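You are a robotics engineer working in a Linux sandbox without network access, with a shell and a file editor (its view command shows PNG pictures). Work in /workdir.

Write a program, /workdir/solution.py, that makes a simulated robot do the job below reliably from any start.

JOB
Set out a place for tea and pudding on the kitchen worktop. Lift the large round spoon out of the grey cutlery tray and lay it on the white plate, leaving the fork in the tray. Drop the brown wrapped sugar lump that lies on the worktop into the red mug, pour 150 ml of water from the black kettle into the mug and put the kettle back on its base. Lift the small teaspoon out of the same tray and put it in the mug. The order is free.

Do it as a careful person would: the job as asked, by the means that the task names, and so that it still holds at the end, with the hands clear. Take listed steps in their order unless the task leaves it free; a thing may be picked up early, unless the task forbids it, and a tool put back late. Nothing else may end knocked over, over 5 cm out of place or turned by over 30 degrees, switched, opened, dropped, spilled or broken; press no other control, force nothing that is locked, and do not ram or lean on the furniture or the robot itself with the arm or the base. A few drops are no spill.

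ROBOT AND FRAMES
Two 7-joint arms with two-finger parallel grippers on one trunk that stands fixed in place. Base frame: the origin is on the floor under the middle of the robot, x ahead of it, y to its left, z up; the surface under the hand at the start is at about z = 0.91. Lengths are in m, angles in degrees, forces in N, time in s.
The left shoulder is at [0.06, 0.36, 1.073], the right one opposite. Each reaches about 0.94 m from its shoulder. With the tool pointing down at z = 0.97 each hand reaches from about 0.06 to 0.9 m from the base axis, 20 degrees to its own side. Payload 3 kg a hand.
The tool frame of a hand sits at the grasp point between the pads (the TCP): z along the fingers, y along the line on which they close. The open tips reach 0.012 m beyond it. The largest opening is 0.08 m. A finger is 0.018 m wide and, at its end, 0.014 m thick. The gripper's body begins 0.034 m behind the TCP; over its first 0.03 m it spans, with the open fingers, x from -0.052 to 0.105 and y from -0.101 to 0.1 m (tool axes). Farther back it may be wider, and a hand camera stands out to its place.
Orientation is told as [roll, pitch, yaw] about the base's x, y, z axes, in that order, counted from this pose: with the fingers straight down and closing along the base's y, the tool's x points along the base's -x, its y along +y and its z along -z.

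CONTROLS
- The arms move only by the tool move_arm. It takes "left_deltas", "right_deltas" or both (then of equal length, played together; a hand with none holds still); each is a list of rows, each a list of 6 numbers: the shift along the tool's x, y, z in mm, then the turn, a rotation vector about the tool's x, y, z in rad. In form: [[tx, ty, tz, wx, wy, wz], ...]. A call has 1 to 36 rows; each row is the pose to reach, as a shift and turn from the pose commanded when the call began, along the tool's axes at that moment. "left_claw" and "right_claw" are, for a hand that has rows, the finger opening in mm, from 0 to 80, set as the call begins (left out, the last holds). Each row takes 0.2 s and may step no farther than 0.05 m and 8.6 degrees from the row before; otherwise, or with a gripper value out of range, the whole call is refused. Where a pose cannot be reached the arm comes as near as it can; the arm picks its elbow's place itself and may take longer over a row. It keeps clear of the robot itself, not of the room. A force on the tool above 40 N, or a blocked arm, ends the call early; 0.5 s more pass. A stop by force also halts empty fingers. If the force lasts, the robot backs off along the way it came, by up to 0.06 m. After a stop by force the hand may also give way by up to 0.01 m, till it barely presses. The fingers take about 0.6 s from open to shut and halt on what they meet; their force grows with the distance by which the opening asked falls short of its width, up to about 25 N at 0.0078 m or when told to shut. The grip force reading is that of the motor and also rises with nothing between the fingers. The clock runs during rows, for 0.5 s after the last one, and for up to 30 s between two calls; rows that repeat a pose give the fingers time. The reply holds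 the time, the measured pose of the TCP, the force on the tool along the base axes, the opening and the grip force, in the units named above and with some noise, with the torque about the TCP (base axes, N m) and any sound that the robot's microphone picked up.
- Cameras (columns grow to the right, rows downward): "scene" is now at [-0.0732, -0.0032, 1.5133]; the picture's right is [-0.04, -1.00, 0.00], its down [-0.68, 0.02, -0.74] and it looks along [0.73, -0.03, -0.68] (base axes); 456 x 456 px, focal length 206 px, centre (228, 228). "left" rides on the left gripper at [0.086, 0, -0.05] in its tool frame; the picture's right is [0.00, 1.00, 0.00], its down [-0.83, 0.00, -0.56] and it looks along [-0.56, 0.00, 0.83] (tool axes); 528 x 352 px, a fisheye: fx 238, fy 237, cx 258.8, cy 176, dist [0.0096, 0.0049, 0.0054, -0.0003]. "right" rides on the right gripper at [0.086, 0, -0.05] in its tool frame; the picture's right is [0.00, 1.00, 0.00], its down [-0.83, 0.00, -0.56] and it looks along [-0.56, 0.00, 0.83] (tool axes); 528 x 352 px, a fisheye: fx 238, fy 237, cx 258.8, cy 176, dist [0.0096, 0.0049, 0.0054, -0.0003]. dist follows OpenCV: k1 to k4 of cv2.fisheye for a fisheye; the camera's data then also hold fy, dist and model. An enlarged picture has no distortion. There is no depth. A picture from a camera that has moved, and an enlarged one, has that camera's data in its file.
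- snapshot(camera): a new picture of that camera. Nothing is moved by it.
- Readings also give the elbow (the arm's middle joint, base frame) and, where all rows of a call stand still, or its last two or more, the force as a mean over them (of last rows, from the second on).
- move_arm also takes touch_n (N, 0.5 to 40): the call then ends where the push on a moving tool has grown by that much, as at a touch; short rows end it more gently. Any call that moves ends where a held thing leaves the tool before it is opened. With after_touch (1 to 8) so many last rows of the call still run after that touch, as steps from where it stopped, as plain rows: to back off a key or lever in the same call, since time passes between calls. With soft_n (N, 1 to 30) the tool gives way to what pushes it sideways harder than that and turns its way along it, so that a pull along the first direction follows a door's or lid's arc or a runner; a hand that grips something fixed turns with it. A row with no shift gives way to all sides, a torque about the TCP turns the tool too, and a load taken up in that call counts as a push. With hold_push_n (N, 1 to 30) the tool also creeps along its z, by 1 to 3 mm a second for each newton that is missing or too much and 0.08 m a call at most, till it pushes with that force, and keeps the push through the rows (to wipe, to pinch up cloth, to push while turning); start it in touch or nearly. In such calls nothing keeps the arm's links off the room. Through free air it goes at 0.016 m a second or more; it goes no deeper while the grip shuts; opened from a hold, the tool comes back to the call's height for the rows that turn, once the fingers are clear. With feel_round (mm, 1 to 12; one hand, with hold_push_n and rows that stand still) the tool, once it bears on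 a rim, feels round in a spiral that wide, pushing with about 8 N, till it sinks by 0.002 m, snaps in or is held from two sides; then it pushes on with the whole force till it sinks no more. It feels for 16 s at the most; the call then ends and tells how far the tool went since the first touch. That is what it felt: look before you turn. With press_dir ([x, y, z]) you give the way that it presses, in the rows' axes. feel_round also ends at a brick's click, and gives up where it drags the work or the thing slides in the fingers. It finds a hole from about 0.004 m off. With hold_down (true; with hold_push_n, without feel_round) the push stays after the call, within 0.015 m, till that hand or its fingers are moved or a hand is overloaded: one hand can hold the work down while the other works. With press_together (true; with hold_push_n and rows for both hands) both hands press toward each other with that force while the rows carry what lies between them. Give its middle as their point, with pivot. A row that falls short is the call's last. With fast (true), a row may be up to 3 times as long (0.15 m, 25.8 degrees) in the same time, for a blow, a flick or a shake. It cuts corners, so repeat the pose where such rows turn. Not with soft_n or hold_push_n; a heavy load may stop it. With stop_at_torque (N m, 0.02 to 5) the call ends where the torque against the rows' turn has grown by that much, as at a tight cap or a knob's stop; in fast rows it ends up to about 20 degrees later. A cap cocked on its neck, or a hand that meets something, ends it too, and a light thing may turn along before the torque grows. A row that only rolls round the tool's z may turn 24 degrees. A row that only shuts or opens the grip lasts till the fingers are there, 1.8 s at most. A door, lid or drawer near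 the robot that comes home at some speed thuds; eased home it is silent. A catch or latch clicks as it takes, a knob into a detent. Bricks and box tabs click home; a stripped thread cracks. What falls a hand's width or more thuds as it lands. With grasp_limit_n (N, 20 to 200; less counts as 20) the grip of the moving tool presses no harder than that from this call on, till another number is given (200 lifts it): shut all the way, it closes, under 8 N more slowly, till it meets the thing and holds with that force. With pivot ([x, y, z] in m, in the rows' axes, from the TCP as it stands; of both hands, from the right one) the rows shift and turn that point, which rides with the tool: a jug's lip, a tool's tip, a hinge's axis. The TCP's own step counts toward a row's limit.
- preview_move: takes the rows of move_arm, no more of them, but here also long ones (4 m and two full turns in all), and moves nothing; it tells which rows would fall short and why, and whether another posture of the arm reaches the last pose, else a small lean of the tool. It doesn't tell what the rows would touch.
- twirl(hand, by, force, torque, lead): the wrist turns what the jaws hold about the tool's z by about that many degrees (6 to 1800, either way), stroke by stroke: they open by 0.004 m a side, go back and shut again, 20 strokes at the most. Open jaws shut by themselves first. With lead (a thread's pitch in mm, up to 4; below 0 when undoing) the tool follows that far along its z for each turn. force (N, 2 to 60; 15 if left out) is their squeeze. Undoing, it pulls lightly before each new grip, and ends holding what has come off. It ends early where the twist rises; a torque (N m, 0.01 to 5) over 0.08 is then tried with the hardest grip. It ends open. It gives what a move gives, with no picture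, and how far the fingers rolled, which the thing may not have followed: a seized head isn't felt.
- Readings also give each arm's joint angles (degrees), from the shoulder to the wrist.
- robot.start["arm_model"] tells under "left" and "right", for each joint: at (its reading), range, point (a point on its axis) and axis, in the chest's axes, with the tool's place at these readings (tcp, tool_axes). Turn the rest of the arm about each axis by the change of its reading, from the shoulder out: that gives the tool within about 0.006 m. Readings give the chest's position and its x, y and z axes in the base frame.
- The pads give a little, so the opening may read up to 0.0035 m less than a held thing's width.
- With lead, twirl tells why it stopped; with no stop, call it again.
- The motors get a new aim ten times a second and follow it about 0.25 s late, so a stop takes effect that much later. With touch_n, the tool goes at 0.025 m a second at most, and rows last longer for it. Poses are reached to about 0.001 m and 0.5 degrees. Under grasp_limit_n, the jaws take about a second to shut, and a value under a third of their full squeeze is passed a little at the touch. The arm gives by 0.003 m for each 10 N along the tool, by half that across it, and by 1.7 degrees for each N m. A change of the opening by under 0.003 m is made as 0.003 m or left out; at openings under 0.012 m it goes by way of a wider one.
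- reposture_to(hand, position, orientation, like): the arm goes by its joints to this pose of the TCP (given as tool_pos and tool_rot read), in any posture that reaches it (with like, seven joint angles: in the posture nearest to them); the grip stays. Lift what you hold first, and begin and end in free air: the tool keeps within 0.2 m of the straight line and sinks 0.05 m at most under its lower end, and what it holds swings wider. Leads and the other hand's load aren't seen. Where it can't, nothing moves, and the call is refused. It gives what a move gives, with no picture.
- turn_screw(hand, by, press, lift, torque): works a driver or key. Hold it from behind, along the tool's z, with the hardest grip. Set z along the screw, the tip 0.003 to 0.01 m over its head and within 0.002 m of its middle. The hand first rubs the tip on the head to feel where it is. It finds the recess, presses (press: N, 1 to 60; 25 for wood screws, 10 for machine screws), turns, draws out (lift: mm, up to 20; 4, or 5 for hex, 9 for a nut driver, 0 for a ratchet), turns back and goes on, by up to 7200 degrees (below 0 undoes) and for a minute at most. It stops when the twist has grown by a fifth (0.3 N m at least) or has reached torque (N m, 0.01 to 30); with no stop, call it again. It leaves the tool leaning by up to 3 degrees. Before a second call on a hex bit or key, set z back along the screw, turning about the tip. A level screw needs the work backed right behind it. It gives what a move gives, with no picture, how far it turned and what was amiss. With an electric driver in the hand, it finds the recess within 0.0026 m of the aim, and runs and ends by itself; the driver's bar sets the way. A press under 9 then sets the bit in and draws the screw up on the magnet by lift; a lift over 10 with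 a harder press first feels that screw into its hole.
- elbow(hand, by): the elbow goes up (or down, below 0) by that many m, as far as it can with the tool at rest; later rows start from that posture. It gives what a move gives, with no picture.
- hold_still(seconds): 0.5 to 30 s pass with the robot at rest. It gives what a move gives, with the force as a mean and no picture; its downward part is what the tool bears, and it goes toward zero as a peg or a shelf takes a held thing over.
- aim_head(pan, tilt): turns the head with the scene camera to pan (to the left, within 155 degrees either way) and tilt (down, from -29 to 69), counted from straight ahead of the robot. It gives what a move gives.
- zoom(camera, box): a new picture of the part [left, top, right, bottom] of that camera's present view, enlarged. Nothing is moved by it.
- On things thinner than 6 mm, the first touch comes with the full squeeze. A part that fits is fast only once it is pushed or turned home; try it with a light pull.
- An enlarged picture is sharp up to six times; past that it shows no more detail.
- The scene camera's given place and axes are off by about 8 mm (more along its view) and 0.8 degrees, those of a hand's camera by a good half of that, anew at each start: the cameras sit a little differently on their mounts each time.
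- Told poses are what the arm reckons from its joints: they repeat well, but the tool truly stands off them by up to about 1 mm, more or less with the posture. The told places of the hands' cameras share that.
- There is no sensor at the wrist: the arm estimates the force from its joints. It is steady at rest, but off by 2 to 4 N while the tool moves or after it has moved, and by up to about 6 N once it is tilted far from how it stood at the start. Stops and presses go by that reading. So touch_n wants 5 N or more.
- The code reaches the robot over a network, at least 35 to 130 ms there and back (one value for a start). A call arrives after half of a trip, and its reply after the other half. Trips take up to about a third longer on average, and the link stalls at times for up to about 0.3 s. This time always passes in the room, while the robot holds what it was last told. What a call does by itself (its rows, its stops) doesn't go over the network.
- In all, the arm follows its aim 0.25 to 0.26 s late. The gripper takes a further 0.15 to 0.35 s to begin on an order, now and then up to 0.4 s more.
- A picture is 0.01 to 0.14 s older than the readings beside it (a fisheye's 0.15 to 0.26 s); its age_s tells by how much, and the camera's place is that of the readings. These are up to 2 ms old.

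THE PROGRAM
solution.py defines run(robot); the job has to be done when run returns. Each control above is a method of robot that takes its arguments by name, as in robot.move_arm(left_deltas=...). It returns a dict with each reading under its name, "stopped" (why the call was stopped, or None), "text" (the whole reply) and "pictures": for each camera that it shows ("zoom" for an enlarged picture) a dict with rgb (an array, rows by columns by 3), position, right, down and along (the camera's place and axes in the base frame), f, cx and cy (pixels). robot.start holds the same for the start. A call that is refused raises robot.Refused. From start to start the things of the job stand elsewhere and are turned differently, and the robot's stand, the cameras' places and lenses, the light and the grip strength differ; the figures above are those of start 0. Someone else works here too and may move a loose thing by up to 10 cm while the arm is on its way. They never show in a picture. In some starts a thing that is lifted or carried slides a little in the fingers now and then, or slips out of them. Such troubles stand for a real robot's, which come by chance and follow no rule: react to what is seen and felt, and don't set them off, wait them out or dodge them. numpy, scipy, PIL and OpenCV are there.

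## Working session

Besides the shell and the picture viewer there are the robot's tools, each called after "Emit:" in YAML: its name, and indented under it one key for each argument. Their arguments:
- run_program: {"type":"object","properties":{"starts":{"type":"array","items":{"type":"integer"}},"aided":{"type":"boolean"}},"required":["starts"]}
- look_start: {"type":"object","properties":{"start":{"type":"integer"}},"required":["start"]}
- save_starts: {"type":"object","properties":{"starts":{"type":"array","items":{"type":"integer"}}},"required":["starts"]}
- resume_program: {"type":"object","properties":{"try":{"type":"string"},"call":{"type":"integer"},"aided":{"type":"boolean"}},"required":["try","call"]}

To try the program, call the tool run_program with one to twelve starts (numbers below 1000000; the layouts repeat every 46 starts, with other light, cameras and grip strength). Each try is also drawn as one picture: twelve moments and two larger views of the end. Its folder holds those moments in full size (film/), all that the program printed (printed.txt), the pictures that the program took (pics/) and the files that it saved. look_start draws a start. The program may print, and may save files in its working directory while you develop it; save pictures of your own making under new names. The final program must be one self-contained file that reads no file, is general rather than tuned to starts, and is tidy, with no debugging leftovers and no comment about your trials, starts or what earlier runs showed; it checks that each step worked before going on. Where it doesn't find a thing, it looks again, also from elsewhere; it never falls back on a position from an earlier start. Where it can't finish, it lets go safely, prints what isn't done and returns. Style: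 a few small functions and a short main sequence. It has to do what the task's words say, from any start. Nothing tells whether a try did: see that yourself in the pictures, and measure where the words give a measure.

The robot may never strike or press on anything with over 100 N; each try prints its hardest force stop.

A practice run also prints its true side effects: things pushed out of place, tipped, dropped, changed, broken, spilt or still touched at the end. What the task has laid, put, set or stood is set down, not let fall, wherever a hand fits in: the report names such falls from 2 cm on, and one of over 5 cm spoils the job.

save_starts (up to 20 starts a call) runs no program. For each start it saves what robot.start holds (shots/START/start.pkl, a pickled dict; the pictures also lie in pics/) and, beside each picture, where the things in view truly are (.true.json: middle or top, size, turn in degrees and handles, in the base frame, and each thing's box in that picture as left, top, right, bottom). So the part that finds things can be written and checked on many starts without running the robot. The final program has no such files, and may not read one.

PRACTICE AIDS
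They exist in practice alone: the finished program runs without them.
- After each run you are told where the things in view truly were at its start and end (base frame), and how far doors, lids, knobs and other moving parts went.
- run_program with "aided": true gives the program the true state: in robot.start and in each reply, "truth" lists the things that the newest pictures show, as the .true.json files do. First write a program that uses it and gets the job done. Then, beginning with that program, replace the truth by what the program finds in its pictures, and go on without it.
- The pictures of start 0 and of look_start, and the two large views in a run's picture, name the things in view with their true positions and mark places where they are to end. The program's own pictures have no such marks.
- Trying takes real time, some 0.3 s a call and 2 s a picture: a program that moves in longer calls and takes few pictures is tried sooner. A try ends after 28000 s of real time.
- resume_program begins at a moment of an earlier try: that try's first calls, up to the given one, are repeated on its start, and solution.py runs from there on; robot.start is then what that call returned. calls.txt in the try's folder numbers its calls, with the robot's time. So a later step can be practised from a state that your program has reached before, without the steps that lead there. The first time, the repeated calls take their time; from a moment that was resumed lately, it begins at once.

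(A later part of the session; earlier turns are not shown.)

```bash
cd /workdir; cat src/a_*.py src/b_*.py
```

```text
import warnings
from collections import namedtuple

import cv2
import numpy as np
from numpy.linalg import inv
from scipy import ndimage
from scipy.interpolate import PchipInterpolator
from scipy.spatial.transform import Rotation

warnings.filterwarnings('ignore', 'Gimbal lock')

RNG = np.random.default_rng(0)
TOP = 0.91                                       # height of the worktop
RIM = 0.092                                      # height of the mug

# Obstacles as boxes (x from, to, y from, to, z from, to, rounding of the upright edges) in the frame of what is named first.
# The room's origin lies under the worktop's back right corner, with x into the wall and y to the left.
BULK = {'room worktop': [(-0.61, 1, -2, 3, 0, TOP, 0)],
        'room walls': [(0, 1, -2, 3, 0, 3, 0), (-3, 1, 1.43, 3, 0, 3, 0)],
        'room cabinet': [(-0.595, 1, -2, 0, 0, 3, 0), (-0.635, 0, -2, -0.035, 0, 3, 0)],
        'room cupboards': [(-0.355, 1, -2, 3, 1.375, 3, 0), (-0.39, 0, 0.47, 0.5, 1.385, 1.62, 0), (-0.39, 0, 0.99, 1.14, 1.385, 1.62, 0)],
        'room tap': [(-0.3, 1, 0.95, 3, 0, 1.25, 0)],
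        'head': [(-0.1, -0.1, 0, 0, 0, 1.65, 0.12)],
        'mug': [(0, 0, 0, 0, -1, 0.092, 0.04), (0.04, 0.072, 0, 0, -1, 0.08, 0.007)],
        'plate': [(0, 0, 0, 0, -1, 0.024, 0.095)],
        'handle': [(0.03, 0.055, 0, 0, 0.09, 0.117, 0.006)],          # the teaspoon's, where it stands out of the mug
        'sugar': [(-0.017, 0.017, -0.011, 0.011, -1, 0.022, 0)],
        'tray': [(-0.113, 0.113, y, y, -1, 0.03, 0.002) for y in (-0.106, 0, 0.106)]
        + [(x, x, -0.106, 0.106, -1, 0.03, 0.002) for x in (-0.113, 0.113)],
        'base': [(0, 0, 0, 0, -1, 0, 0.087)],
        'kettle': [(0, 0, 0, 0, -1, 0.15, 0.075), (0, 0, 0, 0, -1, 0.215, 0.058), (-0.01, -0.01, 0, 0, -1, 0.238, 0.013),
                   (0.054, 0.054, -0.093, -0.093, -1, 0.03, 0.02)],
        'kettle handle': [(0.05, 0.12, 0, 0, -1, 0.205, 0.012)]}

# The gripper as balls (x, y, z, radius) in the tool frame: palm, body, side box, camera, its arm, flange.
GRIPPER = ([(0, y, -0.056, 0.023) for y in np.linspace(-0.08, 0.08, 7)]
           + [(0, y, -0.085, 0.029) for y in np.linspace(-0.075, 0.075, 5)]
           + [(-0.036, 0, -0.055, 0.024), (0.092, 0, -0.063, 0.022), (0.055, 0, -0.078, 0.012), (0, 0, -0.13, 0.048)])


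# Poses of the tool, one array of candidates for each stop, and the loads (points in the tool frame) taken on at some stops.
Path = namedtuple('Path', 'poses cost loads', defaults=(0, {}))


class Failed(Exception):
    """A step did not work."""


def search(score, low, high, count=200, rounds=20, first=1000):
    """Evolves values between low and high toward the highest score. Gives the best values and their score."""
    values = RNG.uniform(low, high, (first, len(low)))
    elite, scores = values[:0], []
    for _ in range(rounds):
        scores = np.concatenate([scores, *map(score, np.array_split(values, len(values) // 400 + 1))])
        order = np.argsort(-scores)[:count // 5]
        elite, scores = np.vstack([elite, values])[order], scores[order]
        a, b, c = elite[RNG.integers(len(elite), size=(3, count))]
        values = np.clip(a + RNG.uniform(0.05, 0.8, (count, 1)) * (b - c), low, high)
    return elite[0], scores[0]


# ---------------------------------------------------------------- poses (4 x 4 matrices, or arrays of them)

def frame(rotation, position):
    shape = np.broadcast_shapes(np.shape(rotation)[:-2], np.shape(position)[:-1])
    pose = np.zeros(shape + (4, 4))
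    pose[..., :3, :3], pose[..., :3, 3], pose[..., 3, 3] = rotation, position, 1
    return pose


def shift(x=0, y=0, z=0):
    return frame(np.eye(3), np.stack(np.broadcast_arrays(x, y, z), -1))


def turn(axis, degrees):
    angles = np.reshape(degrees, (-1, 1)).astype(float)
    return frame(Rotation.from_euler(axis, angles, degrees=True).as_matrix().reshape(np.shape(degrees) + (3, 3)), np.zeros(3))


def tool(heading, lean=0, spin=0):
    """The fingers lean from straight down toward a heading; with spin 0 the camera trails, with 180 it leads."""
    return turn('z', heading) @ turn('y', 180 - np.asarray(lean)) @ turn('z', spin)


def place(pose, points):
    return np.asarray(points) @ np.swapaxes(pose[..., :3, :3], -1, -2) + pose[..., None, :3, 3]


def spot(pose):
    return pose[..., :3, 3]


def heading_of(pose):
    return np.degrees(np.arctan2(pose[..., 1, 0], pose[..., 0, 0]))


def wrap(degrees):
    return (degrees + 180) % 360 - 180


def rotvec(a, b):
    """The turn from pose a to pose b, about the base's axes."""
    change = b[..., :3, :3] @ np.swapaxes(a[..., :3, :3], -1, -2)
    return Rotation.from_matrix(change.reshape(-1, 3, 3)).as_rotvec().reshape(change.shape[:-1])


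def blend(a, b, share):
    part = rotvec(a, b) * share
    change = Rotation.from_rotvec(part.reshape(-1, 3)).as_matrix().reshape(part.shape + (3,))
    return frame(change @ a[..., :3, :3], spot(a) + (spot(b) - spot(a)) * share)


def between(a, b, steps):
    return [blend(a, b, (i + 1) / steps) for i in range(steps)]


# ---------------------------------------------------------------- free space

def beyond(a, b):
    """Signed distance from a corner, from the distances beyond its two faces."""
    return np.sqrt(np.maximum(a, 0) ** 2 + np.maximum(b, 0) ** 2) + np.minimum(np.maximum(a, b), 0)


def distance(poses, points, but=()):
    """From points to the nearest of the obstacles whose poses are known."""
    columns = np.float32(points.reshape(-1, 3).T)
    gaps = [np.ones_like(columns[0])]
    for name, boxes in BULK.items():
        pose = poses.get(name.split()[0])
        if pose is not None and not name.startswith(tuple(but)):
            x, y, z = np.float32(pose[:3, :3].T) @ (columns - np.float32(pose[:3, 3:]))
            for x0, x1, y0, y1, z0, z1, rounding in boxes:
                aside = beyond(np.maximum(x0 - x, x - x1), np.maximum(y0 - y, y - y1))
                gaps.append(beyond(aside - rounding, np.maximum(z0 - z, z - z1)))
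    return np.min(gaps, 0).reshape(points.shape[:-1])


def least_gap(a, b, reach):
    """Between two sets of balls whose radii add up to reach."""
    a, b = np.float32(a), np.float32(b)
    squares = np.einsum('...i,...i', a, a)[..., None] + np.einsum('...i,...i', b, b)[..., None, :] - 2 * a @ np.swapaxes(b, -1, -2)
    return (np.sqrt(np.abs(squares)) - np.float32(reach)).reshape(*a.shape[:-2], -1).min(-1)


def fingers(opening):
    """Points of the fingers at an opening (mm), a little short of their tips so that these may touch what a thing lies on."""
    half = opening / 2000
    return np.array([(x, side * (half + y), z) for side in (-1, 1) for x, y, z in (
        (-0.005, 0.012, 0.002), (0.005, 0.012, 0.002), (0, 0.024, -0.026))])


# ---------------------------------------------------------------- an arm

class Arm:
    """One arm: its kinematics, a model of its bulk, and moves that are checked against the free space."""

    def __init__(self, robot, hand, poses, readings):
        self.robot, self.hand, self.poses, self.readings = robot, hand, poses, readings
        self.other, self.rest, self.parked = None, self.q, True
        self.load = fingers(80)                  # points of the fingers and of what they hold, in the tool frame
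        self.trail = None                        # the poses passed since the fingers shut
        model, chest = robot.start['arm_model'][hand], np.array(robot.start['chest position'])
        self.at = np.array(model['at'])
        self.low, self.high = np.array(model['range']).T
        self.low[:2] = -80, -58                  # beyond these, the elbow comes too near the trunk
        self.points = p = np.array(model['point']) + chest
        self.axes = np.array(model['axis']) / np.linalg.norm(model['axis'], axis=1)[:, None]
        self.skew = np.cross(np.eye(3), self.axes[:, None])
        self.tcp = frame(Rotation.from_matrix(np.transpose(model['tool_axes'])).as_matrix(), model['tcp'] + chest)
        side = 1 if hand == 'right' else -1
        ahead, across, down = self.axes[4] * side, self.axes[5] * side, self.tcp[:3, 2]
        offset = p[6] - p[5] - down * ((p[6] - p[5]) @ down)
        balls = [(0, p[1] - (0, 0, z), 0.085) for z in (0, 0.12, 0.24)]
        balls += [(2, p[1] + (p[2] - p[1]) * t, 0.06) for t in (0.35, 0.6, 0.8)]
        balls += [(3, p[3] + self.axes[3] * t, 0.058) for t in (-0.055, 0, 0.055)]
        balls += [(4, p[4] - ahead * t + across * u, r) for t, u, r in (
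            (0.33, 0, 0.057), (0.27, 0, 0.057), (0.21, 0, 0.057), (0.15, 0.055, 0.05), (0.08, 0.08, 0.046), (0, 0.075, 0.057))]
        balls += [(5, p[4] + offset * t - down * u, 0.054) for t, u in ((0, 0), (0.5, 0.01), (1, 0.03), (1, -0.025))]
        balls += [(6, place(self.tcp, [ball[:3]])[0], ball[3]) for ball in GRIPPER + [(0, -0.06 * side, -0.125, 0.032)]]
        self.link, self.centres, self.radii = (np.array(column) for column in zip(*balls))

    def read(self, name):
        return np.array(self.readings[f'{self.hand}_{name}'])

    @property
    def q(self):
        return self.read('joint angles')

    @property
    def pose(self):
        rotation = Rotation.from_euler('xyz', self.read('tool_rot'), degrees=True).as_matrix()
        return frame(rotation, self.read('tool_pos')) @ tool(0)

    # kinematics, for any array of postures

    def links(self, q):
        angle = np.radians(q - self.at)[..., None, None]
        rotation = np.eye(3) + np.sin(angle) * self.skew + (1 - np.cos(angle)) * (self.skew @ self.skew)
        links = frame(rotation, self.points - (rotation @ self.points[..., None])[..., 0])
        for i in range(1, 7):
            links[..., i, :, :] = links[..., i - 1, :, :] @ links[..., i, :, :]
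        return links

    def forward(self, q):
        return self.links(q)[..., 6, :, :] @ self.tcp

    def balls(self, q):
        links = self.links(q)
        return np.concatenate([place(links[..., i, :, :], self.centres[self.link == i]) for i in range(7)], -2)

    def solve(self, pose, q, rounds):
        """Damped least-motion steps toward the pose, as the arm itself takes them. Gives the posture and its miss."""
        for _ in range(rounds):
            links = self.links(q)
            now = links[..., 6, :, :] @ self.tcp
            axes = (links[..., :3, :3] @ self.axes[..., None])[..., 0]
            points = (links[..., :3, :3] @ self.points[..., None])[..., 0] + spot(links)
            miss = np.concatenate([spot(pose) - spot(now), 0.3 * rotvec(now, pose)], -1)
            jacobian = np.concatenate([np.cross(axes, spot(now)[..., None, :] - points), 0.3 * axes], -1)
            square = np.swapaxes(jacobian, -1, -2) @ jacobian + 4e-4 * np.eye(6)
            step = np.degrees(jacobian @ np.linalg.solve(square, miss[..., None]))[..., 0]
            q = np.clip(q + step / np.maximum(1, np.abs(step).max(-1, keepdims=True) / 20), self.low, self.high)
        return q, np.linalg.norm(miss, axis=-1)

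    def clearance(self, q, load, but=()):
        """The least gaps of the arm (to the room, the things, the parked other arm and its own upper part) and of its load."""
        balls = self.balls(q)
        moving, far, near = np.sum(self.link < 2), np.sum(self.link < 6), np.sum(self.link < 4)
        room = (distance(self.poses, balls[..., moving:, :], but) - self.radii[moving:]).min(-1)
        other = least_gap(balls, self.other.balls(self.other.rest), self.radii[:, None] + self.other.radii)
        own = least_gap(balls[..., far:, :], balls[..., :near, :], self.radii[far:, None] + self.radii[:near])
        return np.minimum(room, np.minimum(other, own) - 0.02), distance(self.poses, place(self.forward(q), load), but).min(-1)

    def rate(self, path, q, but=()):
        """Plays candidate paths through. The merit grows with clearance and joint slack, and is below 0 where they fail."""
        ease, fault, travel, load = [], 0, 0, self.load
        for i, pose in enumerate(path.poses):
            last, (q, miss), load = q, self.solve(pose, q, 4), path.loads.get(i, load)
            slack = np.minimum(q - self.low, self.high - q - (0, 0, 0, 3, 0, 0, 0)).min(-1) / 1000
            margins = np.stack([*self.clearance(q, load, but), slack], -1)
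            ease.append(np.minimum(margins, (0.04, 0.02, 0.02)))
            fault = np.maximum.reduce(np.broadcast_arrays(fault, 0.004 - margins.min(-1), miss - 0.002))
            travel = travel + np.linalg.norm(q - last, axis=-1)
        merit = 1 + 5 * (np.min(ease, 0) + np.mean(ease, 0) / 2).sum(-1) - path.cost - travel * 1e-4
        return np.where(fault > 0, -fault, merit)

    def plan(self, path, bounds=(), onward=False, but=(), effort=1):
        """Searches a family of paths, begun in any elbow-up posture or onward from the present one.
        Gives the merit, the path's values and its first posture."""
        postures = [self.q] * 2 if onward else [(-60, -40, -110, 30, -155, -20, -200), (130, 70, 110, 160, 155, 120, 110)]
        low, high = np.hstack([np.reshape(bounds, (-1, 2)).T, postures])

        def score(values):
            candidates = path(*values.T[:-7])
            q = values[:, -7:]
            if not onward:
                q[:] = self.solve(candidates.poses[0], q, 16)[0]
            return self.rate(candidates, q, but) - np.linalg.norm(q - self.q, axis=1) * 2.5e-4

        found, merit = search(score, low, high, 100, int(7 * effort), int(400 * effort))
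        return merit, found[:-7], found[-7:]

    # moves

    def note(self, reply):
        self.readings.update(reply)
        return reply['stopped']

    def move(self, *poses, step=0.03, swing=6, rest=0, **options):
        """Straight moves through the poses, in rows no longer than step (m) and swing (degrees). Tells of a stop."""
        rows = [self.pose]
        for pose in poses:
            size = max(np.linalg.norm(spot(pose) - spot(rows[-1])) / step, np.degrees(np.linalg.norm(rotvec(rows[-1], pose))) / swing)
            rows += between(rows[-1], pose, max(1, int(np.ceil(size))))
        rows = rows[1:] + rows[-1:] * rest
        for part in np.array_split(rows, -(-len(rows) // 36)):
            start = self.pose
            local = inv(start) @ part
            options[f'{self.hand}_deltas'] = np.hstack([1000 * spot(local), rotvec(np.eye(4), local)]).tolist()
            stopped = self.note(self.robot.move_arm(**options))
            if self.trail is not None:
                self.trail += [start, *part[:np.linalg.norm(part - self.pose, axis=(1, 2)).argmin()]]
            if stopped:
                return stopped

    def go(self, *poses, **options):
        stopped = self.move(*poses, **options)
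        if stopped:
            raise Failed(stopped)

    def touch(self, pose):
        """Feels its way to a pose, and eases off where it meets something. Tells whether it did."""
        stopped = self.move(pose, step=0.0015, swing=1, touch_n=6)
        if stopped:
            self.go(shift(z=0.0008) @ self.pose)
        return bool(stopped)
< truncated lines 298-318 >
...dex = np.linalg.norm(postures[:, None] - tips, axis=2).argmin(1)
            return [tree[i] for i in index], tips[index]

        if shortest and free(*ends, 0.035):
            return [goal]
        trees = [[(end,)] for end in ends]
        for count, room in enumerate(np.linspace(0.035, 0.012, 200)):
            tree, aims = trees[count % 2], RNG.uniform(low, high, (30, 7))
            ways, tips = nearest(tree, aims)
            steps = tips + (aims - tips) * RNG.uniform(8, 45, (30, 1)) / np.linalg.norm(aims - tips, axis=1, keepdims=True)
            steps = np.clip(steps, self.low, self.high)
            grown = np.flatnonzero(free(tips, steps, room))
            tree += [(*ways[i], steps[i]) for i in grown]
            others, tips = nearest(trees[1 - count % 2], steps)
            for i in sorted(grown, key=lambda i: np.linalg.norm(steps[i] - tips[i]))[:3]:
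                if free(steps[i], tips[i], room):
                    way, stops = np.array([*ways[i], steps[i], *others[i][::-1]])[::(-1) ** count], []
                    while len(way) > 1:
                        way = way[max(1, np.flatnonzero(free(way[0], way, room) & shortest).max(initial=0)):]
                        stops.append(way[0])
                    return stops
        raise Failed(f'the {self.hand} arm finds no free way')

    def travel(self, goal):
        """Goes to a posture by the joints, in legs short enough for the arm to keep to the planned line."""
        self.other.park()
        self.parked = False
        for attempt in range(5):
            try:
                for stop in self.route(goal, attempt < 2):
                    for q in np.linspace(self.q, stop, 2 + int(np.abs(stop - self.q).max() // (30 if attempt else 70)))[1:]:
                        pose = self.forward(q) @ tool(0)
                        angles = Rotation.from_matrix(pose[:3, :3]).as_euler('xyz', degrees=True)
                        stopped = self.note(self.robot.reposture_to(hand=self.hand, position=spot(pose).tolist(),
                                                                    orientation=angles.tolist(), like=q.tolist()))
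                        if stopped:
                            raise Failed(stopped)
                return
            except self.robot.Refused:
                continue
        raise Failed(f'the {self.hand} arm refuses its way')

    def park(self):
        if not self.parked:
            self.travel(self.rest)
            self.parked = True

    def clear_out(self):
        """Draws back from the cupboards, and goes to rest beside the trunk, out of the other arm's way and the head's view."""
        self.go(shift(*self.poses['room'][:3, :2] @ (-0.07, 0.025)) @ self.pose, step=0.02)
        side = 1 if self.hand == 'left' else -1
        _, _, rest = self.plan(lambda x, y, z, heading: Path([shift(x, side * y, z) @ tool(heading)], (x - y + 0.5) / 4),
                               [(0.25, 0.4), (0.25, 0.55), (1.2, 1.3), (-40, 40)])
        self.travel(rest)
        self.rest, self.parked = rest, True


# ---------------------------------------------------------------- shapes: points with outward normals

def joined(*shapes):
    return tuple(np.concatenate(parts) for parts in zip(*shapes))


def moved(pose, shape):
    return place(pose, shape[0]), shape[1] @ pose[:3, :3].T


def edge(a, b, normal, count=8):
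    share = (np.arange(count)[:, None] + 0.5) / count
    return np.array(a) + np.subtract(b, a) * share, np.tile(np.array(normal, float), (count, 1))


def ring(radius, z, side=1):
    normals = turn('z', np.arange(0, 360, 8))[:, :3, 0]
    return normals * radius + (0, 0, z), normals * side


def oblong(x, y, z):
    sides = joined(edge((x, -y, z), (x, y, z), (1, 0, 0)), edge((-x, y, z), (x, y, z), (0, 1, 0)))
    return joined(sides, moved(turn('z', 180), sides))


def curve(knots, spacing=2.5):
    """A smooth line through (x, z) knots given in mm, with its outside on the right."""
    way = np.cumsum(np.linalg.norm(np.diff(knots, axis=0, prepend=knots[:1]), axis=1))
    line, steps = PchipInterpolator(way, knots), np.arange(0, way[-1], spacing)
    (x, z), (dx, dz) = line(steps).T / 1000, line(steps, 1).T
    return np.stack([x, 0 * x, z], -1), np.stack([dz, 0 * x, -dx], -1) / np.hypot(dx, dz)[:, None]


def lathe(x, profile):
    outline = curve(profile)
    return joined(*[moved(shift(x / 1000) @ pose, outline) for pose in turn('z', np.arange(0, 360, 4))])


def tube(radius, knots):
    line, across = curve(knots)
    normals = [np.cos(angle) * across + (0, np.sin(angle), 0) for angle in np.radians(np.arange(0, 360, 4))]
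    return joined(*[(line + radius / 1000 * normal, normal) for normal in normals])


def cutlery(end, neck, head):
    """The outline of a piece of cutlery that lies along x, from the places (m) of its handle's end and neck, and its head."""
    sides = [edge((end, side * 0.0056, 0), (neck, side * 0.0037, 0), (0, side, 0), 10) for side in (-1, 1)]
    return moved(shift(z=0.004), joined(head, *sides, edge((end, -0.004, 0), (end, 0.004, 0), (-1, 0, 0), 6)))


def bowl(middle, length, width):
    around, radii = turn('z', np.arange(-150, 151, 12))[:, :3, 0], np.array([length / 2, width / 2, 1])
    return around * radii + (middle, 0, 0), around / radii / np.linalg.norm(around / radii, axis=1)[:, None]


TINES = joined(*[edge((a, side * b, 0), (c, side * d, 0), (x, side * y, 0), 4) for side in (-1, 1) for a, b, c, d, x, y in (
    (0.031, 0.004, 0.044, 0.0113, -0.5, 0.87), (0.045, 0.0115, 0.085, 0.0108, 0, 1), (0.059, 0, 0.059, 0.009, 1, 0))])

JUG = joined(lathe(0, [(74.3, 20), (71.9, 75), (68.5, 136), (61, 166), (52.3, 189), (41.4, 203.4)]),
             lathe(0, [(40.7, 205.8), (42.7, 207.8), (40, 210.3), (30, 212.9), (17, 215.2), (0, 217.9)]))
KNOB = lathe(-10, [(4.9, 219), (4.9, 223.9), (10.2, 227.7), (11.9, 231.2), (8, 235.4), (0, 236.2)])
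HANDLE = tube(10.8, [(52, 193.7), (80, 193), (98.3, 187), (109.8, 173), (112, 156), (117.7, 90), (114.7, 66.5), (102, 52), (80, 40)])

# How a thing looks: the feature that is higher inside its outline than outside, the shape, whether that is a
# solid's surface or a fixed outline, how far (m) to both sides it is read, and the least score that counts as seen.
Model = namedtuple('Model', 'feature shape solid depth least')
MODELS = {
    'pads': Model('dark', joined(*[edge((0.009, side * 0.048, -0.0052), end, normal) for side in (-1, 1) for end, normal in (
        ((0.009, side * 0.048, 0.011), (0, side, 0)), ((-0.009, side * 0.048, -0.0052), (0, 0, -1)))]), False, 0.002, 0.6),
    'room': Model('dark', joined(edge((0, 0.01, TOP), (0, 0.75, TOP), (1, 0, 0), 40),
                                 edge((-0.58, 0, TOP), (-0.02, 0, TOP), (0, -1, 0), 40),
                                 edge((-0.61, 0.01, TOP - 0.03), (-0.61, 0.9, TOP - 0.03), (-1, 0, -1), 20)), False, 0.008, 0.2),
    'tray': Model('light', oblong(0.115, 0.1075, 0.03), False, 0.008, 0.4),
    'plate': Model('light', ring(0.094, 0.021), False, 0.006, 0.55),
    'mug': Model('red', joined(ring(0.0356, RIM, -1), ring(0.0397, RIM), *[
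        edge((0.047, side * 0.006, 0.07), (0.075, side * 0.006, 0.06), (0, side, 0)) for side in (-1, 1)]), False, 0.003, 0.38),
    'mug body': Model('red', lathe(0, [(30, 0), (39, 4), (39, 50), (39, 90)]), True, 0.012, 0.3),
    'mug inside': Model('light', ring(0.0356, RIM), False, 0.003, 0.4),
    'sugar': Model('brown', oblong(0.017, 0.011, 0.009), False, 0.005, 0.45),
    'spoon': Model('colour', cutlery(-0.094, 0.035, bowl(0.0655, 0.061, 0.037)), False, 0.003, 0.68),
    'teaspoon': Model('colour', cutlery(-0.0635, 0.025, bowl(0.046, 0.042, 0.025)), False, 0.003, 0.74),
    'fork': Model('colour', cutlery(-0.094, 0.031, TINES), False, 0.003, 0.68),
    'kettle': Model('colour', joined(JUG, KNOB, HANDLE), True, 0.002, 0.5),
    'kettle body': Model('dark', JUG, True, 0.006, 0.3),
}


# ---------------------------------------------------------------- pictures

class Picture:
    """A picture with its camera, and the colour features that tell the things apart."""

    def __init__(self, data, correction=np.eye(4)):
        axes = Rotation.from_matrix(np.transpose([data['right'], data['down'], data['along']])).as_matrix()
        self.camera = frame(axes, data['position']) @ correction
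        self.focus, self.centre = np.float32([data['f'], data.get('fy', data['f'])]), np.float32([data['cx'], data['cy']])
        self.dist = np.float32([*data['dist'][::-1], 1]) if data.get('model') == 'fisheye' else None
        self.rgb = cv2.GaussianBlur(np.float32(data['rgb']), (0, 0), 0.7)
        r, g, b = np.moveaxis(np.log(self.rgb + 12), -1, 0)
        red, yellow = (tint - np.median(tint[g < 5]) for tint in (r - g, g - b))
        brown = np.clip(12 * np.minimum(red - 0.06, yellow), 0, 2) * (ndimage.maximum_filter(red, 7) < 0.6)
        self.features = {'light': 2 * g, 'dark': -3 * g, 'red': np.clip(4 * red - 0.8, 0, 2), 'brown': brown,
                         'colour': np.stack([3 * g, 12 * (r - b), 12 * (g - b)], -1)}

    def project(self, points):
        x, y, z = np.tensordot(np.float32(self.camera[:3, :3]), np.float32(points - spot(self.camera)), (0, -1))
        aside = np.sqrt(x * x + y * y) + 1e-9
        angle = np.arctan2(aside, z)
        radius = np.tan(np.minimum(angle, 1.5)) if self.dist is None else angle * np.polyval(self.dist, angle ** 2)
        return np.stack([centre + focus * radius / aside * way for centre, focus, way in zip(self.centre, self.focus, (x, y))], -1)

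    def sample(self, image, points):
        """The image's values at a table of points of the room; NaN out of view."""
        return cv2.remap(image, self.project(points), None, cv2.INTER_LINEAR, borderValue=(np.nan,) * 4)

    def detail(self, blur):
        colour = self.features['colour'] * np.float32([1, 0.5, 0.5])
        return cv2.GaussianBlur(colour, (0, 0), blur) - cv2.GaussianBlur(colour, (0, 0), 5 + 2.5 * blur)

    def hide(self, feature, points):
        cv2.fillPoly(self.features[feature], [np.int32(self.project(points))], (np.nan,) * 3)

    def outline(self, model, pose):
        """A model's outline; for a solid, the points at which the camera's rays graze it."""
        points, normals = model.shape
        if not model.solid:
            return points, normals
        rays = points - spot(inv(pose) @ self.camera)
        away = np.linalg.norm(rays, axis=1)
        grazing = np.flatnonzero(np.abs((rays * normals).sum(1)) < 0.035 * away)
        pixels = self.project(place(pose, points[grazing]))
        kept = grazing[np.unique(pixels // (np.ptp(pixels, axis=0).max() / 90), axis=0, return_index=True)[1]]
        return points[kept], normals[kept] * away[kept, None] * 1000 / self.focus[0]

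    def skin(self, model, pose):
        """Evenly spread points of a solid's near side, with a fringe round its outline."""
        edge, outward = self.outline(model, pose)
        points = np.vstack([model.shape[0], edge + 0.002 * outward, edge + 0.004 * outward])
        points = points[np.argsort(np.linalg.norm(points - spot(inv(pose) @ self.camera), axis=1))]
        return points[np.unique(self.project(place(pose, points)) // 3, axis=0, return_index=True)[1]]

    def contrast(self, feature, outline, poses, depth):
        """For each pose of an outline, how clearly (up to 1) the feature drops across it."""
        points, normals = outline
        offsets = np.array([1, 0.4, 0.15])[:, None, None] * depth * normals
        inner, outer = (self.sample(self.features[feature], place(poses, (points + side * offsets).reshape(-1, 3))) for side in (-1, 1))
        step = inner - outer if inner.ndim == 2 else np.sqrt((inner - outer) ** 2 @ np.float32([1, 1, 1]))
        return np.nan_to_num(step / (0.7 + np.abs(step))).mean(1)


def varied(values):
    """Poses from rows of a shift along x, y, z (m) and turns about z, y, x (degrees)."""
    return frame(Rotation.from_euler('ZYX', values[:, 3:], degrees=True).as_matrix(), values[:, :3])


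def adjust(score, pose, reach, about=np.eye(4), first=600, rounds=22):
    """The pose within reach (as for varied, about a point of the thing) that scores best, and its score."""
    reach = np.pad(np.array(reach, float), (0, 6 - len(reach)))
    values, merit = search(lambda values: score(pose @ about @ varied(values) @ inv(about)), -reach, reach, 150, rounds, first)
    return pose @ about @ varied(values[None])[0] @ inv(about), merit


def fit(pictures, name, pose, reach, depth=None, **options):
    """Adjusts a model's pose until its outline matches the pictures."""
    model = MODELS[name]
    outlines = [picture.outline(model, pose) for picture in pictures]

    def score(poses):
        return np.mean([picture.contrast(model.feature, outline, poses, depth or model.depth)
                        for picture, outline in zip(pictures, outlines)], 0)

    return adjust(score, pose, reach, **options)


def best(findings):
    return max(findings, key=lambda found: found[1])


def scan(picture, name, pose, reach, step):
    """Tries a flat outline at every step within reach (x, y) of a pose and at every turn, on a view from above.
    Gives the pose whose outline runs best along the picture's edges, and a score that is 1 at best."""
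    model = MODELS[name]
    points, normals = model.shape
    margin = int(np.linalg.norm(points[:, :2], axis=1).max() / step) + 2
    nx, ny = (int(side / step) for side in reach)
    x, y = np.mgrid[-nx - margin:nx + margin + 1, -ny - margin:ny + margin + 1] * step
    plan = picture.sample(picture.features[model.feature], place(pose, np.stack([x, y, 0 * x + np.median(points[:, 2])], -1)))
    slope = sum(unit * ndimage.gaussian_filter(np.atleast_3d(plan), (1, 1, 0), order) for unit, order in ((1, (1, 0, 0)), (1j, (0, 1, 0))))
    power = plan.ndim - 1                        # the slopes of a colour are squared, since their sign tells nothing
    field = np.nan_to_num((-slope) ** power).sum(-1)
    field = np.complex64(field / (np.abs(field) + 0.1 ** power))
    found = []
    for angle in np.linspace(0, 360, 4 * margin, endpoint=False):
        spots, across = moved(turn('z', angle), model.shape)
        cells, weights = np.int32(np.round(spots[:, :2] / step)) + margin, np.complex64((across @ (1, -1j, 0)) ** power)
        scores = sum(field[i:i + 2 * nx + 1, j:j + 2 * ny + 1] * weight for (i, j), weight in zip(cells, weights)).real / len(cells)
        i, j = np.unravel_index(scores.argmax(), scores.shape)
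        found.append((scores[i, j], (i - nx) * step, (j - ny) * step, angle))
    merit, x, y, angle = max(found)
    return pose @ shift(x, y) @ turn('z', angle), merit


def correction(data, name, pose, reach):
    """How a camera truly sits on its mount, from where it shows a model whose pose is known."""
    picture = Picture(data)
    seen, _ = fit([picture], name, pose, reach, about=inv(pose) @ picture.camera, first=4000)
    return inv(picture.camera) @ pose @ inv(seen) @ picture.camera
```

```bash
cd /workdir; sed -n 294,322p src/a_motion.py; cat src/c_*.py
```

```text
        stopped = self.move(pose, step=0.0015, swing=1, touch_n=6)
        if stopped:
            self.go(shift(z=0.0008) @ self.pose)
        return bool(stopped)

    def grip(self, opening):
        """Sets the fingers (mm) and gives the width that they reach (m)."""
        self.note(self.robot.move_arm(**{f'{self.hand}_deltas': [[0] * 6] * 3, f'{self.hand}_claw': float(opening)}))
        self.load, self.trail = fingers(opening), None if opening else []
        return self.read('width')

    def route(self, goal, shortest):
        """Postures that lead to the goal with room to spare: a tree of ways grows from each end until the two meet."""
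        ends = np.array([self.q, goal])
        gaps = np.minimum(*self.clearance(ends, self.load)) - 0.006
        low, high = np.maximum(ends.min(0) - 70, self.low + 8), np.minimum(ends.max(0) + 70, self.high - 8)

        def free(a, b, room):
            q = np.linspace(a, b, 4 + int(np.abs(b - a).max() / 3), axis=-2)
            wanted = np.minimum(room, (gaps + np.linalg.norm(q[..., None, :] - ends, axis=-1) * 8e-4).min(-1))
            return (np.minimum(*self.clearance(q, self.load)) > wanted).all(-1)

        def nearest(tree, postures):
            tips = np.array([way[-1] for way in tree])
            index = np.linalg.norm(postures[:, None] - tips, axis=2).argmin(1)
            return [tree[i] for i in index], tips[index]

        if shortest and free(*ends, 0.035):
            return [goal]


# ---------------------------------------------------------------- the kitchen as the robot knows it

CAMERA = shift(0.086, 0, -0.05) @ turn('y', -26)         # a hand's camera in the tool frame; z is the middle of its free view
SEAT = 0.926                                             # height of the kettle's underside on its base
LEVELS = dict.fromkeys(('spoon', 'teaspoon'), (0.913, 0.921, 0.93, 0.94))


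def apart(a, b):
    return np.linalg.norm((spot(a) - spot(b))[..., :2], axis=-1)


def viewing(point, heading, lean, spin, away):
    """The tool's pose at which its camera looks at a point."""
    return shift(*point) @ tool(heading, lean, spin) @ shift(z=-away) @ inv(CAMERA)


def locate(picture, name, point, reach):
    """Where a close picture shows a thing near a point, and how clearly."""
    pose, score = best(scan(picture, name, shift(*point[:2], z), (reach, reach), 0.0015) for z in LEVELS.get(name, [TOP]))
    if name == 'spoon' and MODELS[name].least < score < scan(picture, 'fork', pose, (0.01, 0.01), 0.0015)[1]:
        picture.hide('colour', place(pose @ shift(0.06), ring(0.035, 0)[0]))
        return locate(picture, name, point, reach)
    return fit([picture], name, pose, (0.003, 0.003, 0.006 * (name in LEVELS), 5))[0], score


def locate_kettle(pictures, points):
    """Where pictures show the standing kettle near one of the points, and how clearly."""
    rough = [fit(pictures, 'kettle body', shift(x, y, SEAT), (0.12, 0.12), depth=0.012)[0] for x, y, _ in points]
    body, _ = best(fit(pictures, 'kettle body', pose, (0.025, 0.025), first=100) for pose in rough)
    turned = body @ turn('z', np.arange(0, 360, 10))
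    pose, _ = best(fit(pictures, 'kettle', pose, (0.01, 0.01, 0, 5), first=150, rounds=5) for pose in turned)
    return fit(pictures, 'kettle', pose, (0.005, 0.005, 0, 6))


class Kitchen:
    """Keeps the poses of the room and the things up to date from pictures, and picks the arm for a move."""

    def __init__(self, robot):
        self.robot, self.readings, self.poses = robot, dict(robot.start), {'head': np.eye(4)}
        self.volume = 0                          # of the water in the mug (ml)
        left, right = self.arms = [Arm(robot, hand, self.poses, self.readings) for hand in ('left', 'right')]
        left.other, right.other = right, left
        self.corrections = {'scene': np.eye(4)}
        for arm in self.arms:
            self.corrections[arm.hand] = correction(robot.start['pictures'][arm.hand], 'pads', arm.pose, (0.012, 0.012, 0.014, 1.5))

    def get_ready(self):
        """Finds the room, sends the arms to rest and sets the head's camera true. Tells whether it has."""
        hands = [self.photo(arm.hand) for arm in self.arms]
        room, _ = fit([self.photo('scene')], 'room', shift(1), (0.4, 0.8, 0, 70), depth=0.066, first=20000)
        room, _ = fit(hands, 'room', room, (0.07, 0.07, 0, 4), depth=0.03)
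        self.poses['room'], score = fit(hands, 'room', room, (0.015, 0.015, 0, 1.5))
        if score < MODELS['room'].least:
            raise Failed('the worktop is not seen')
        for arm in self.arms:
            arm.clear_out()
        self.corrections['scene'] = correction(self.snapshot('scene'), 'room', self.poses['room'], (0, 0, 0, 2, 2, 2))
        return True

    def snapshot(self, camera):
        self.readings.update(self.robot.hold_still(seconds=0.5))
        return self.robot.snapshot(camera=camera)['pictures'][camera]

    def photo(self, camera, points=None):
        """A picture taken at rest; with points, enlarged to the part that shows them."""
        picture = Picture(self.snapshot(camera), self.corrections[camera])
        if points is None:
            return picture
        pixels, size = picture.project(points), picture.rgb.shape[1::-1]
        box = np.clip([pixels.min(0) - 8, pixels.max(0) + 8], [(0, 0), (30, 30)], [np.subtract(size, 30), size])
        return Picture(self.robot.zoom(camera=camera, box=box.ravel().astype(int).tolist())['pictures']['zoom'], self.corrections[camera])

    def park(self):
        for arm in self.arms:
            arm.park()

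    def survey(self):
        """Parks the arms and finds the things roughly, with the head. A closer measure is kept as long as it agrees."""
        self.park()
        room = self.poses['room']
        picture = self.photo('scene', place(room, [(x, y, z) for x in (-0.61, 0) for y in (0, 0.85) for z in (TOP, TOP + 0.2)]))
        middle, reach = room @ shift(-0.3, 0.45, TOP), (0.3, 0.45)
        found = {name: scan(picture, name, middle, reach, 0.0025) for name in ('plate', 'tray', 'sugar')}
        found['mug'] = scan(picture, 'mug inside', fit([picture], 'mug body', middle, reach, first=6000)[0], (0.08, 0.08), 0.003)
        if 'kettle' not in self.poses:
            found['kettle'] = locate_kettle([picture], place(room, [(x, y, 0) for x in (-0.45, -0.21) for y in (0.15, 0.35, 0.55, 0.75)]))
        for name, (pose, score) in found.items():
            if score > MODELS[name].least and (name not in self.poses or apart(pose, self.poses[name]) > 0.025):
                self.poses[name] = pose

    def sees(self, picture, name, near=None, reach=0.13):
        """Measures a thing in a close picture, near a point or its last place. Tells whether it is there."""
        pose, score = locate(picture, name, spot(self.poses[name]) if near is None else near, reach)
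        if score > MODELS[name].least:
            self.poses[name] = pose
        return score > MODELS[name].least

    def stays(self, picture, name):
        """Tells whether a thing, which may be partly hidden, is still in its place."""
        here, anywhere = (locate(picture, name, spot(self.poses[name]), reach)[1] for reach in (0.009, 0.12))
        return here > max(0.15, anywhere - 0.15)

    def choose(self, task, path, bounds, but=(), effort=2, busy=None):
        """Plans a family of paths for both arms, or onward for the busy one, and tries harder while the best is poor.
        Gives its values, its first posture and its arm."""
        plans = []
        for more in (1, 2, 4):
            plans += [(arm, *arm.plan(path, bounds, arm is busy, but, effort * more)) for arm in ([busy] if busy else self.arms)]
            arm, merit, values, q = best(plans)
            if merit > 1.2:
                break
        if merit < (-0.004 if busy else 0):
            raise Failed(f'no arm can {task}')
        return values, q, arm

    def view(self, point, headings=(-180, 180), leans=(0, 30), aways=(0.2, 0.26), wish=0):
        """Brings a hand's camera before a point, looking as nearly along the wished heading as it can. Gives its picture."""
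        ahead = heading_of(self.poses['room'])

        def path(heading, lean, spin, away):
            return Path([viewing(point, ahead + heading, lean, spin, away)], lean / 500 + np.abs(heading - wish) * (wish != 0) / 200)

        _, q, arm = self.choose('get a view', path, [headings, leans, (-180, 180), aways], effort=0.6)
        arm.travel(q)
        return self.photo(arm.hand)

    def find(self, name, hint=None):
        """Looks closely at where a thing (or the one that hints at it) was last seen, then all over the worktop. Gives the picture."""
        known = [spot(self.poses[thing]) for thing in (name, hint) if thing in self.poses]
        sweep = place(self.poses['room'], [(x, y, TOP) for x in (-0.49, -0.3) for y in (0.14, 0.38, 0.62)])
        for point in [*known, *sweep]:
            try:
                picture = self.view(point + (0, 0, 0.07 * (name == 'mug')))
            except Failed:
                continue
            if self.sees(picture, name, point, 0.15):
                if hint in self.poses:
                    self.sees(picture, hint, reach=0.022)
                return picture
        raise Failed(f'the {name} is nowhere to be seen')
```

```bash
cd /workdir; cat src/d_*.py src/f_*.py
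```

```text
# ---------------------------------------------------------------- taking and bringing

BOW = [(-0.12, 0.12), (-0.12, 0.12)]                     # how far a carry may stray from the straight line


def hop(start, goal, bow):
    """Poses that lead from the start to the goal along a bowed line."""
    return [shift(*np.multiply(bow, np.sin(np.pi * share))) @ blend(start, goal, share) for share in np.linspace(0, 1, 8)]


def on_tips(lean):
    """The tool's pose over a point that its fingertips just touch."""
    return shift(z=0.0114 * np.cos(np.radians(lean)) + 0.009 * np.abs(np.sin(np.radians(lean)))) @ tool(0, lean)


# How to handle a thing. grasp(*values) gives the tool's pose in the thing's frame and a cost; delivery(start, grasp, *values)
# gives the way to a stop with a view of the target, the rest of the way and a cost. Each has the bounds of its values.
Handling = namedtuple('Handling', 'name target opening widths hull grasp grasp_bounds delivery delivery_bounds')


def carrying(how, start, grasp, values):
    way, rest, cost = how.delivery(start, grasp, *values)
    detour = sum(np.linalg.norm(spot(b) - spot(a), axis=-1) for a, b in zip(way, way[1:])) - apart(way[0], way[-1])
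    hull = place(inv(grasp), how.hull)
    loads = {0: np.concatenate([hull, np.broadcast_to(fingers(0), hull.shape[:-2] + (6, 3))], -2), len(way): fingers(0)}
    return Path(way + rest + [rest[-1] @ shift(z=-0.1)], cost + detour / 2, loads)


def passable(kitchen, how):
    """What is no obstacle to the handling of a thing: itself, and the plate if it lies there."""
    poses = kitchen.poses
    return [how.name] + ['plate'] * int('plate' in poses and apart(poses['plate'], poses[how.name]) < 0.085)


def take(kitchen, how):
    """Grips a thing in a way that lets the same arm deliver it. Gives that arm and the tool's pose in the thing's frame."""
    def path(*values):
        grasp, cost = how.grasp(*values[:len(how.grasp_bounds)])
        start = kitchen.poses[how.name] @ grasp
        onward = carrying(how, start, grasp, values[len(how.grasp_bounds):])
        loads = {0: fingers(how.opening), **{stop + 3: load for stop, load in onward.loads.items()}}
        return Path([start @ shift(z=-0.1), start @ shift(z=-0.035), start] + onward.poses, cost + onward.cost, loads)

    values, q, arm = kitchen.choose(f'handle the {how.name}', path, how.grasp_bounds + how.delivery_bounds, passable(kitchen, how))
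    *approach, start = path(*values).poses[:3]
    arm.travel(q)
    arm.grip(how.opening)
    for pose in approach:
        arm.go(pose, step=0.015)
        if not kitchen.stays(kitchen.photo(arm.hand), how.name):
            raise Failed(f'the {how.name} has been moved')
    arm.touch(start)
    if not how.widths[0] < arm.grip(0) < how.widths[1]:
        raise Failed(f'the fingers missed the {how.name}')
    return arm, inv(kitchen.poses[how.name]) @ arm.pose


def bring(kitchen, how, arm, grasp):
    """Carries the held thing until the target is seen where the plan expects it. Gives the rest of the way."""
    for _ in range(4):
        values, *_ = kitchen.choose(f'carry the {how.name} on', lambda *values: carrying(how, arm.pose, grasp, values),
                                    how.delivery_bounds, passable(kitchen, how), 1, arm)
        way, rest, _ = how.delivery(arm.pose, grasp, *values)
        arm.go(*way, step=0.02)
        if arm.read('width') < how.widths[0]:
            raise Failed(f'the {how.name} has slipped out')
        picture = kitchen.photo(arm.hand)
        if how.target is None or kitchen.stays(picture, how.target):
            return rest
        if not kitchen.sees(picture, how.target):
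            break
    raise Failed(f'the {how.target} has been moved')


def release(arm, opening, back=0.1):
    arm.grip(opening)
    arm.go(arm.pose @ shift(z=-back), step=0.012)


# ---------------------------------------------------------------- sugar and spoons

def drop_sugar(kitchen):
    def grasp(heading, lean, ahead):
        askew = (heading + 45) % 90 - 45
        pose = turn('z', heading) @ shift(ahead, 0, 0.001) @ on_tips(lean)
        return pose, (askew / 70) ** 2 + (lean / 80) ** 2 + 12 * np.abs(ahead)

    def delivery(start, grasp, heading, lean, *bow):
        over = shift(*spot(kitchen.poses['mug'])) @ shift(z=RIM + 0.018) @ tool(heading, lean)
        return hop(shift(z=0.035) @ start, over @ shift(z=-0.06), bow), [over], 0

    how = Handling('sugar', 'mug', 60, (0.008, 0.042), np.array([(0, 0, 0.008)]),
                   grasp, [(-180, 180), (-32, 32), (-0.016, 0.016)], delivery, [(-180, 180), (-20, 10), *BOW, (0, 0.06)])
    kitchen.find('sugar')
    arm, held = take(kitchen, how)
    arm.go(*bring(kitchen, how, arm, held), step=0.015)
    release(arm, 45)
    del kitchen.poses['sugar']


def sugar_in_mug(kitchen):
    """Looks into the mug, and tells whether a part of its inside is browner than the rest."""
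    picture = kitchen.find('mug')
    mouth = np.array([ring(radius, RIM)[0] for radius in np.arange(0.002, 0.029, 0.002)])
    r, g, _ = np.moveaxis(picture.sample(picture.rgb + 1, place(kitchen.poses['mug'], mouth)), -1, 0)
    most, usual = np.nanpercentile(np.log(r / g), (97, 50))
    log('brown', most - usual)
    return most - usual > 0.075


def lay_spoon(kitchen):
    """Carries the spoon low and lengthwise, so that it spans the gap between the tray and the plate."""
    def grasp(along, aside, lean, flip):
        pose = shift(along, aside, -0.006) @ on_tips(lean) @ turn('z', 180 * (flip > 0))
        return pose, (lean / 40) ** 2 + 8 * np.abs(along - 0.015) + 15 * np.abs(aside)

    def delivery(start, grasp, heading, *bow):
        laid = shift(*spot(kitchen.poses['plate'])) @ turn('z', heading) @ shift(-0.012, 0, 0.016) @ turn('y', 4) @ grasp
        lifted, course = shift(z=0.041) @ start, spot(laid) - spot(start)
        turning = between(lifted, frame(laid[..., :3, :3], spot(lifted)), 4)
        askew = np.sin(np.radians(heading) - np.arctan2(course[..., 1], course[..., 0]))
        return [lifted, *turning[:-1], *hop(turning[-1], shift(z=0.033) @ laid, bow)], [shift(z=0.016) @ laid], 0.2 * askew ** 2

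    how = Handling('spoon', 'plate', 36, (0.002, 0.016), np.array([(x, 0, 0.006) for x in np.linspace(-0.094, 0.096, 9)]),
                   grasp, [(-0.06, 0.022), (-0.01, 0.01), (-10, 10), (-1, 1)], delivery, [(-180, 180), *BOW])
    kitchen.find('spoon', 'tray')
    arm, held = take(kitchen, how)
    arm.go(*bring(kitchen, how, arm, held), step=0.01)
    arm.touch(shift(z=-0.02) @ arm.pose)
    release(arm, 36)


def spoon_on_plate(kitchen):
    picture = kitchen.find('plate')
    spoon, score = locate(picture, 'spoon', spot(kitchen.poses['plate']), 0.04)
    log('on plate', score, apart(spoon, kitchen.poses['plate']))
    return score > 0.55 and apart(spoon, kitchen.poses['plate']) < 0.037


def stand_teaspoon(kitchen):
    """Stands the teaspoon in the mug, with its handle away from where the fingers pinch the rim."""
    poses = kitchen.poses

    def grasp(along, aside, lean):
        return shift(along, aside, -0.006) @ on_tips(lean) @ turn('z', 180), 8 * np.abs(along + 0.042) + 15 * np.abs(aside) - lean / 200

    def delivery(start, grasp, heading, pitch, *bow):
        mug = shift(*spot(poses['mug'])) @ turn('z', heading)

        def tip_at(ahead, height, pitch):
            return mug @ shift(ahead, 0, height) @ turn('y', pitch) @ shift(-0.067) @ grasp

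        rest = [tip_at(0.03, RIM + 0.03, 45), tip_at(0.005, RIM + 0.02, pitch), tip_at(0.01, 0.06, pitch), tip_at(0.015, 0.022, pitch)]
        crowding = np.maximum(0.05 - apart(mug @ shift(-0.037), poses.get('pinch', np.eye(4))), 0)
        return hop(shift(z=0.045) @ start, tip_at(0.075, RIM + 0.05, 15), bow), rest, 8 * crowding

    how = Handling('teaspoon', 'mug', 28, (0.002, 0.016), np.array([(x, 0, 0.006) for x in np.linspace(-0.063, 0.067, 7)]),
                   grasp, [(-0.054, -0.03), (-0.007, 0.007), (0, 25)], delivery, [(-180, 180), (70, 85), *BOW, (0, 0.06)])
    kitchen.find('teaspoon', 'tray')
    arm, held = take(kitchen, how)
    arm.go(*bring(kitchen, how, arm, held), step=0.012, swing=4)
    arm.touch(shift(z=-0.012) @ arm.pose)
    release(arm, 28)


def teaspoon_in_mug(kitchen):
    """Looks at the mug from above, and tells whether the teaspoon's handle hides a part of the red rim."""
    picture, mug = kitchen.find('mug'), kitchen.poses['mug']
    rim = place(mug @ turn('z', np.arange(0, 360, 2)), [(radius, 0, RIM) for radius in (0.036, 0.0375, 0.039)])
    red = ndimage.uniform_filter1d(picture.sample(picture.features['red'], rim).max(1), 4, mode='wrap')
    log('rim', red.min(), np.median(red), red.argmin() * 2)
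    if red.min() < 0.2 * np.median(red):
        kitchen.poses['handle'] = mug @ turn('z', 2 * red.argmin())
        return True


# ---------------------------------------------------------------- the mug

def move_mug(kitchen):
    """Pinches the mug by its rim and carries it, just clear of the worktop and unturned, to its goal."""
    poses = kitchen.poses

    def grasp(azimuth, lean, flip):
        pose = turn('z', azimuth) @ shift(0.037, 0, RIM - 0.008) @ tool(90 * np.sign(flip), lean)
        hand = np.array(GRIPPER + [(0, y, -0.015, 0.015) for y in (-0.025, 0.025)])
        gaps = distance(riding, place(poses['mug'] @ pose, hand[:, :3])) - hand[:, 3]
        return pose, (lean / 80) ** 2 + 60 * np.maximum(0.012 - gaps.min(-1), 0)

    def delivery(start, grasp, x, y, *bow):
        down = shift(x, y) @ frame(poses['mug'][:3, :3], spot(poses['goal'])) @ grasp
        return hop(shift(z=0.006) @ start, shift(z=0.006) @ down, bow), [down], 4 * np.hypot(x, y)

    hull = np.concatenate([ring(0.025, 0.012)[0][::5], [(0.072, 0, 0.03)]])
    how = Handling('mug', None, 30, (0.001, 0.012), hull, grasp, [(45, 315), (-55, 55), (-1, 1)], delivery, [(-0.02, 0.02)] * 2 + BOW)
    riding = {'handle': poses.pop('handle', None)}
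    arm, held = take(kitchen, how)
    poses.setdefault('home', poses['mug'])
    arm.touch(shift(z=-0.002) @ bring(kitchen, how, arm, held)[0])
    poses['mug'], poses['pinch'] = arm.pose @ inv(held), arm.pose
    release(arm, 30)


def mug_at_goal(kitchen):
    teaspoon_in_mug(kitchen)
    return apart(kitchen.poses['mug'], kitchen.poses.get('goal', np.eye(4))) < 0.036


def fetch_mug(kitchen):
    """Brings the mug to a free place near the front of the worktop, between the two arms."""
    poses = kitchen.poses
    kitchen.find('mug')
    x, y = np.mgrid[-0.55:-0.38:0.005, 0.1:0.4:0.005].reshape(2, -1)
    places = frame(poses['mug'][:3, :3], spot(poses['room'] @ shift(x, y, TOP)))
    free = distance(poses, place(places, [(0, 0, 0.01), (0.04, 0, 0.01)]), ['room worktop', 'mug', 'handle']).min(1)
    poses['goal'] = places[np.argmax(5 * np.minimum(free, 0.07) - np.hypot(x + 0.5, y - 0.3))]
    if apart(poses['mug'], poses['goal']) > 0.036:
        move_mug(kitchen)
        if not mug_at_goal(kitchen):
            raise Failed('the mug has not come along')


def return_mug(kitchen):
    poses = kitchen.poses
    teaspoon_in_mug(kitchen)
    poses['goal'] = poses.get('home', poses['mug'])
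    if apart(poses['mug'], poses['goal']) > 0.02:
        move_mug(kitchen)


# ---------------------------------------------------------------- the job

def let_go(kitchen):
    """Puts what a hand holds back the way it came, and gets the hands clear."""
    for arm in kitchen.arms:
        if not arm.parked:
            if arm.trail and arm.read('width') > 0.001:
                arm.move(*arm.trail[::-1], step=0.01, touch_n=10)
            arm.grip(np.clip(1000 * arm.read('width') + 20, 30, 80))
            arm.move(arm.pose @ shift(z=-0.05), step=0.01, touch_n=10)


def safely(kitchen, *actions):
    """Gives what the last of the actions gives. Where one fails, it says why and lets go."""
    try:
        return [action(kitchen) for action in actions][-1]
    except Failed as trouble:
        print(trouble)
        let_go(kitchen)


def attempt(kitchen, step, check):
    """Takes a step from a fresh survey until it is seen to have worked. Tells whether it has."""
    for _ in range(5):
        safely(kitchen, Kitchen.survey, step)
        if safely(kitchen, check):
            return True


STEPS = [(pour_water, water_poured), (drop_sugar, sugar_in_mug), (stand_teaspoon, teaspoon_in_mug),
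         (return_mug, mug_at_goal), (lay_spoon, spoon_on_plate)]


def run(robot):
    kitchen = Kitchen(robot)
    ready = any(safely(kitchen, Kitchen.get_ready) for _ in range(3))
    for step, check in STEPS:
        if not (ready and attempt(kitchen, step, check)):
            print('not done:', step.__name__.replace('_', ' '))
    safely(kitchen, Kitchen.park)
```

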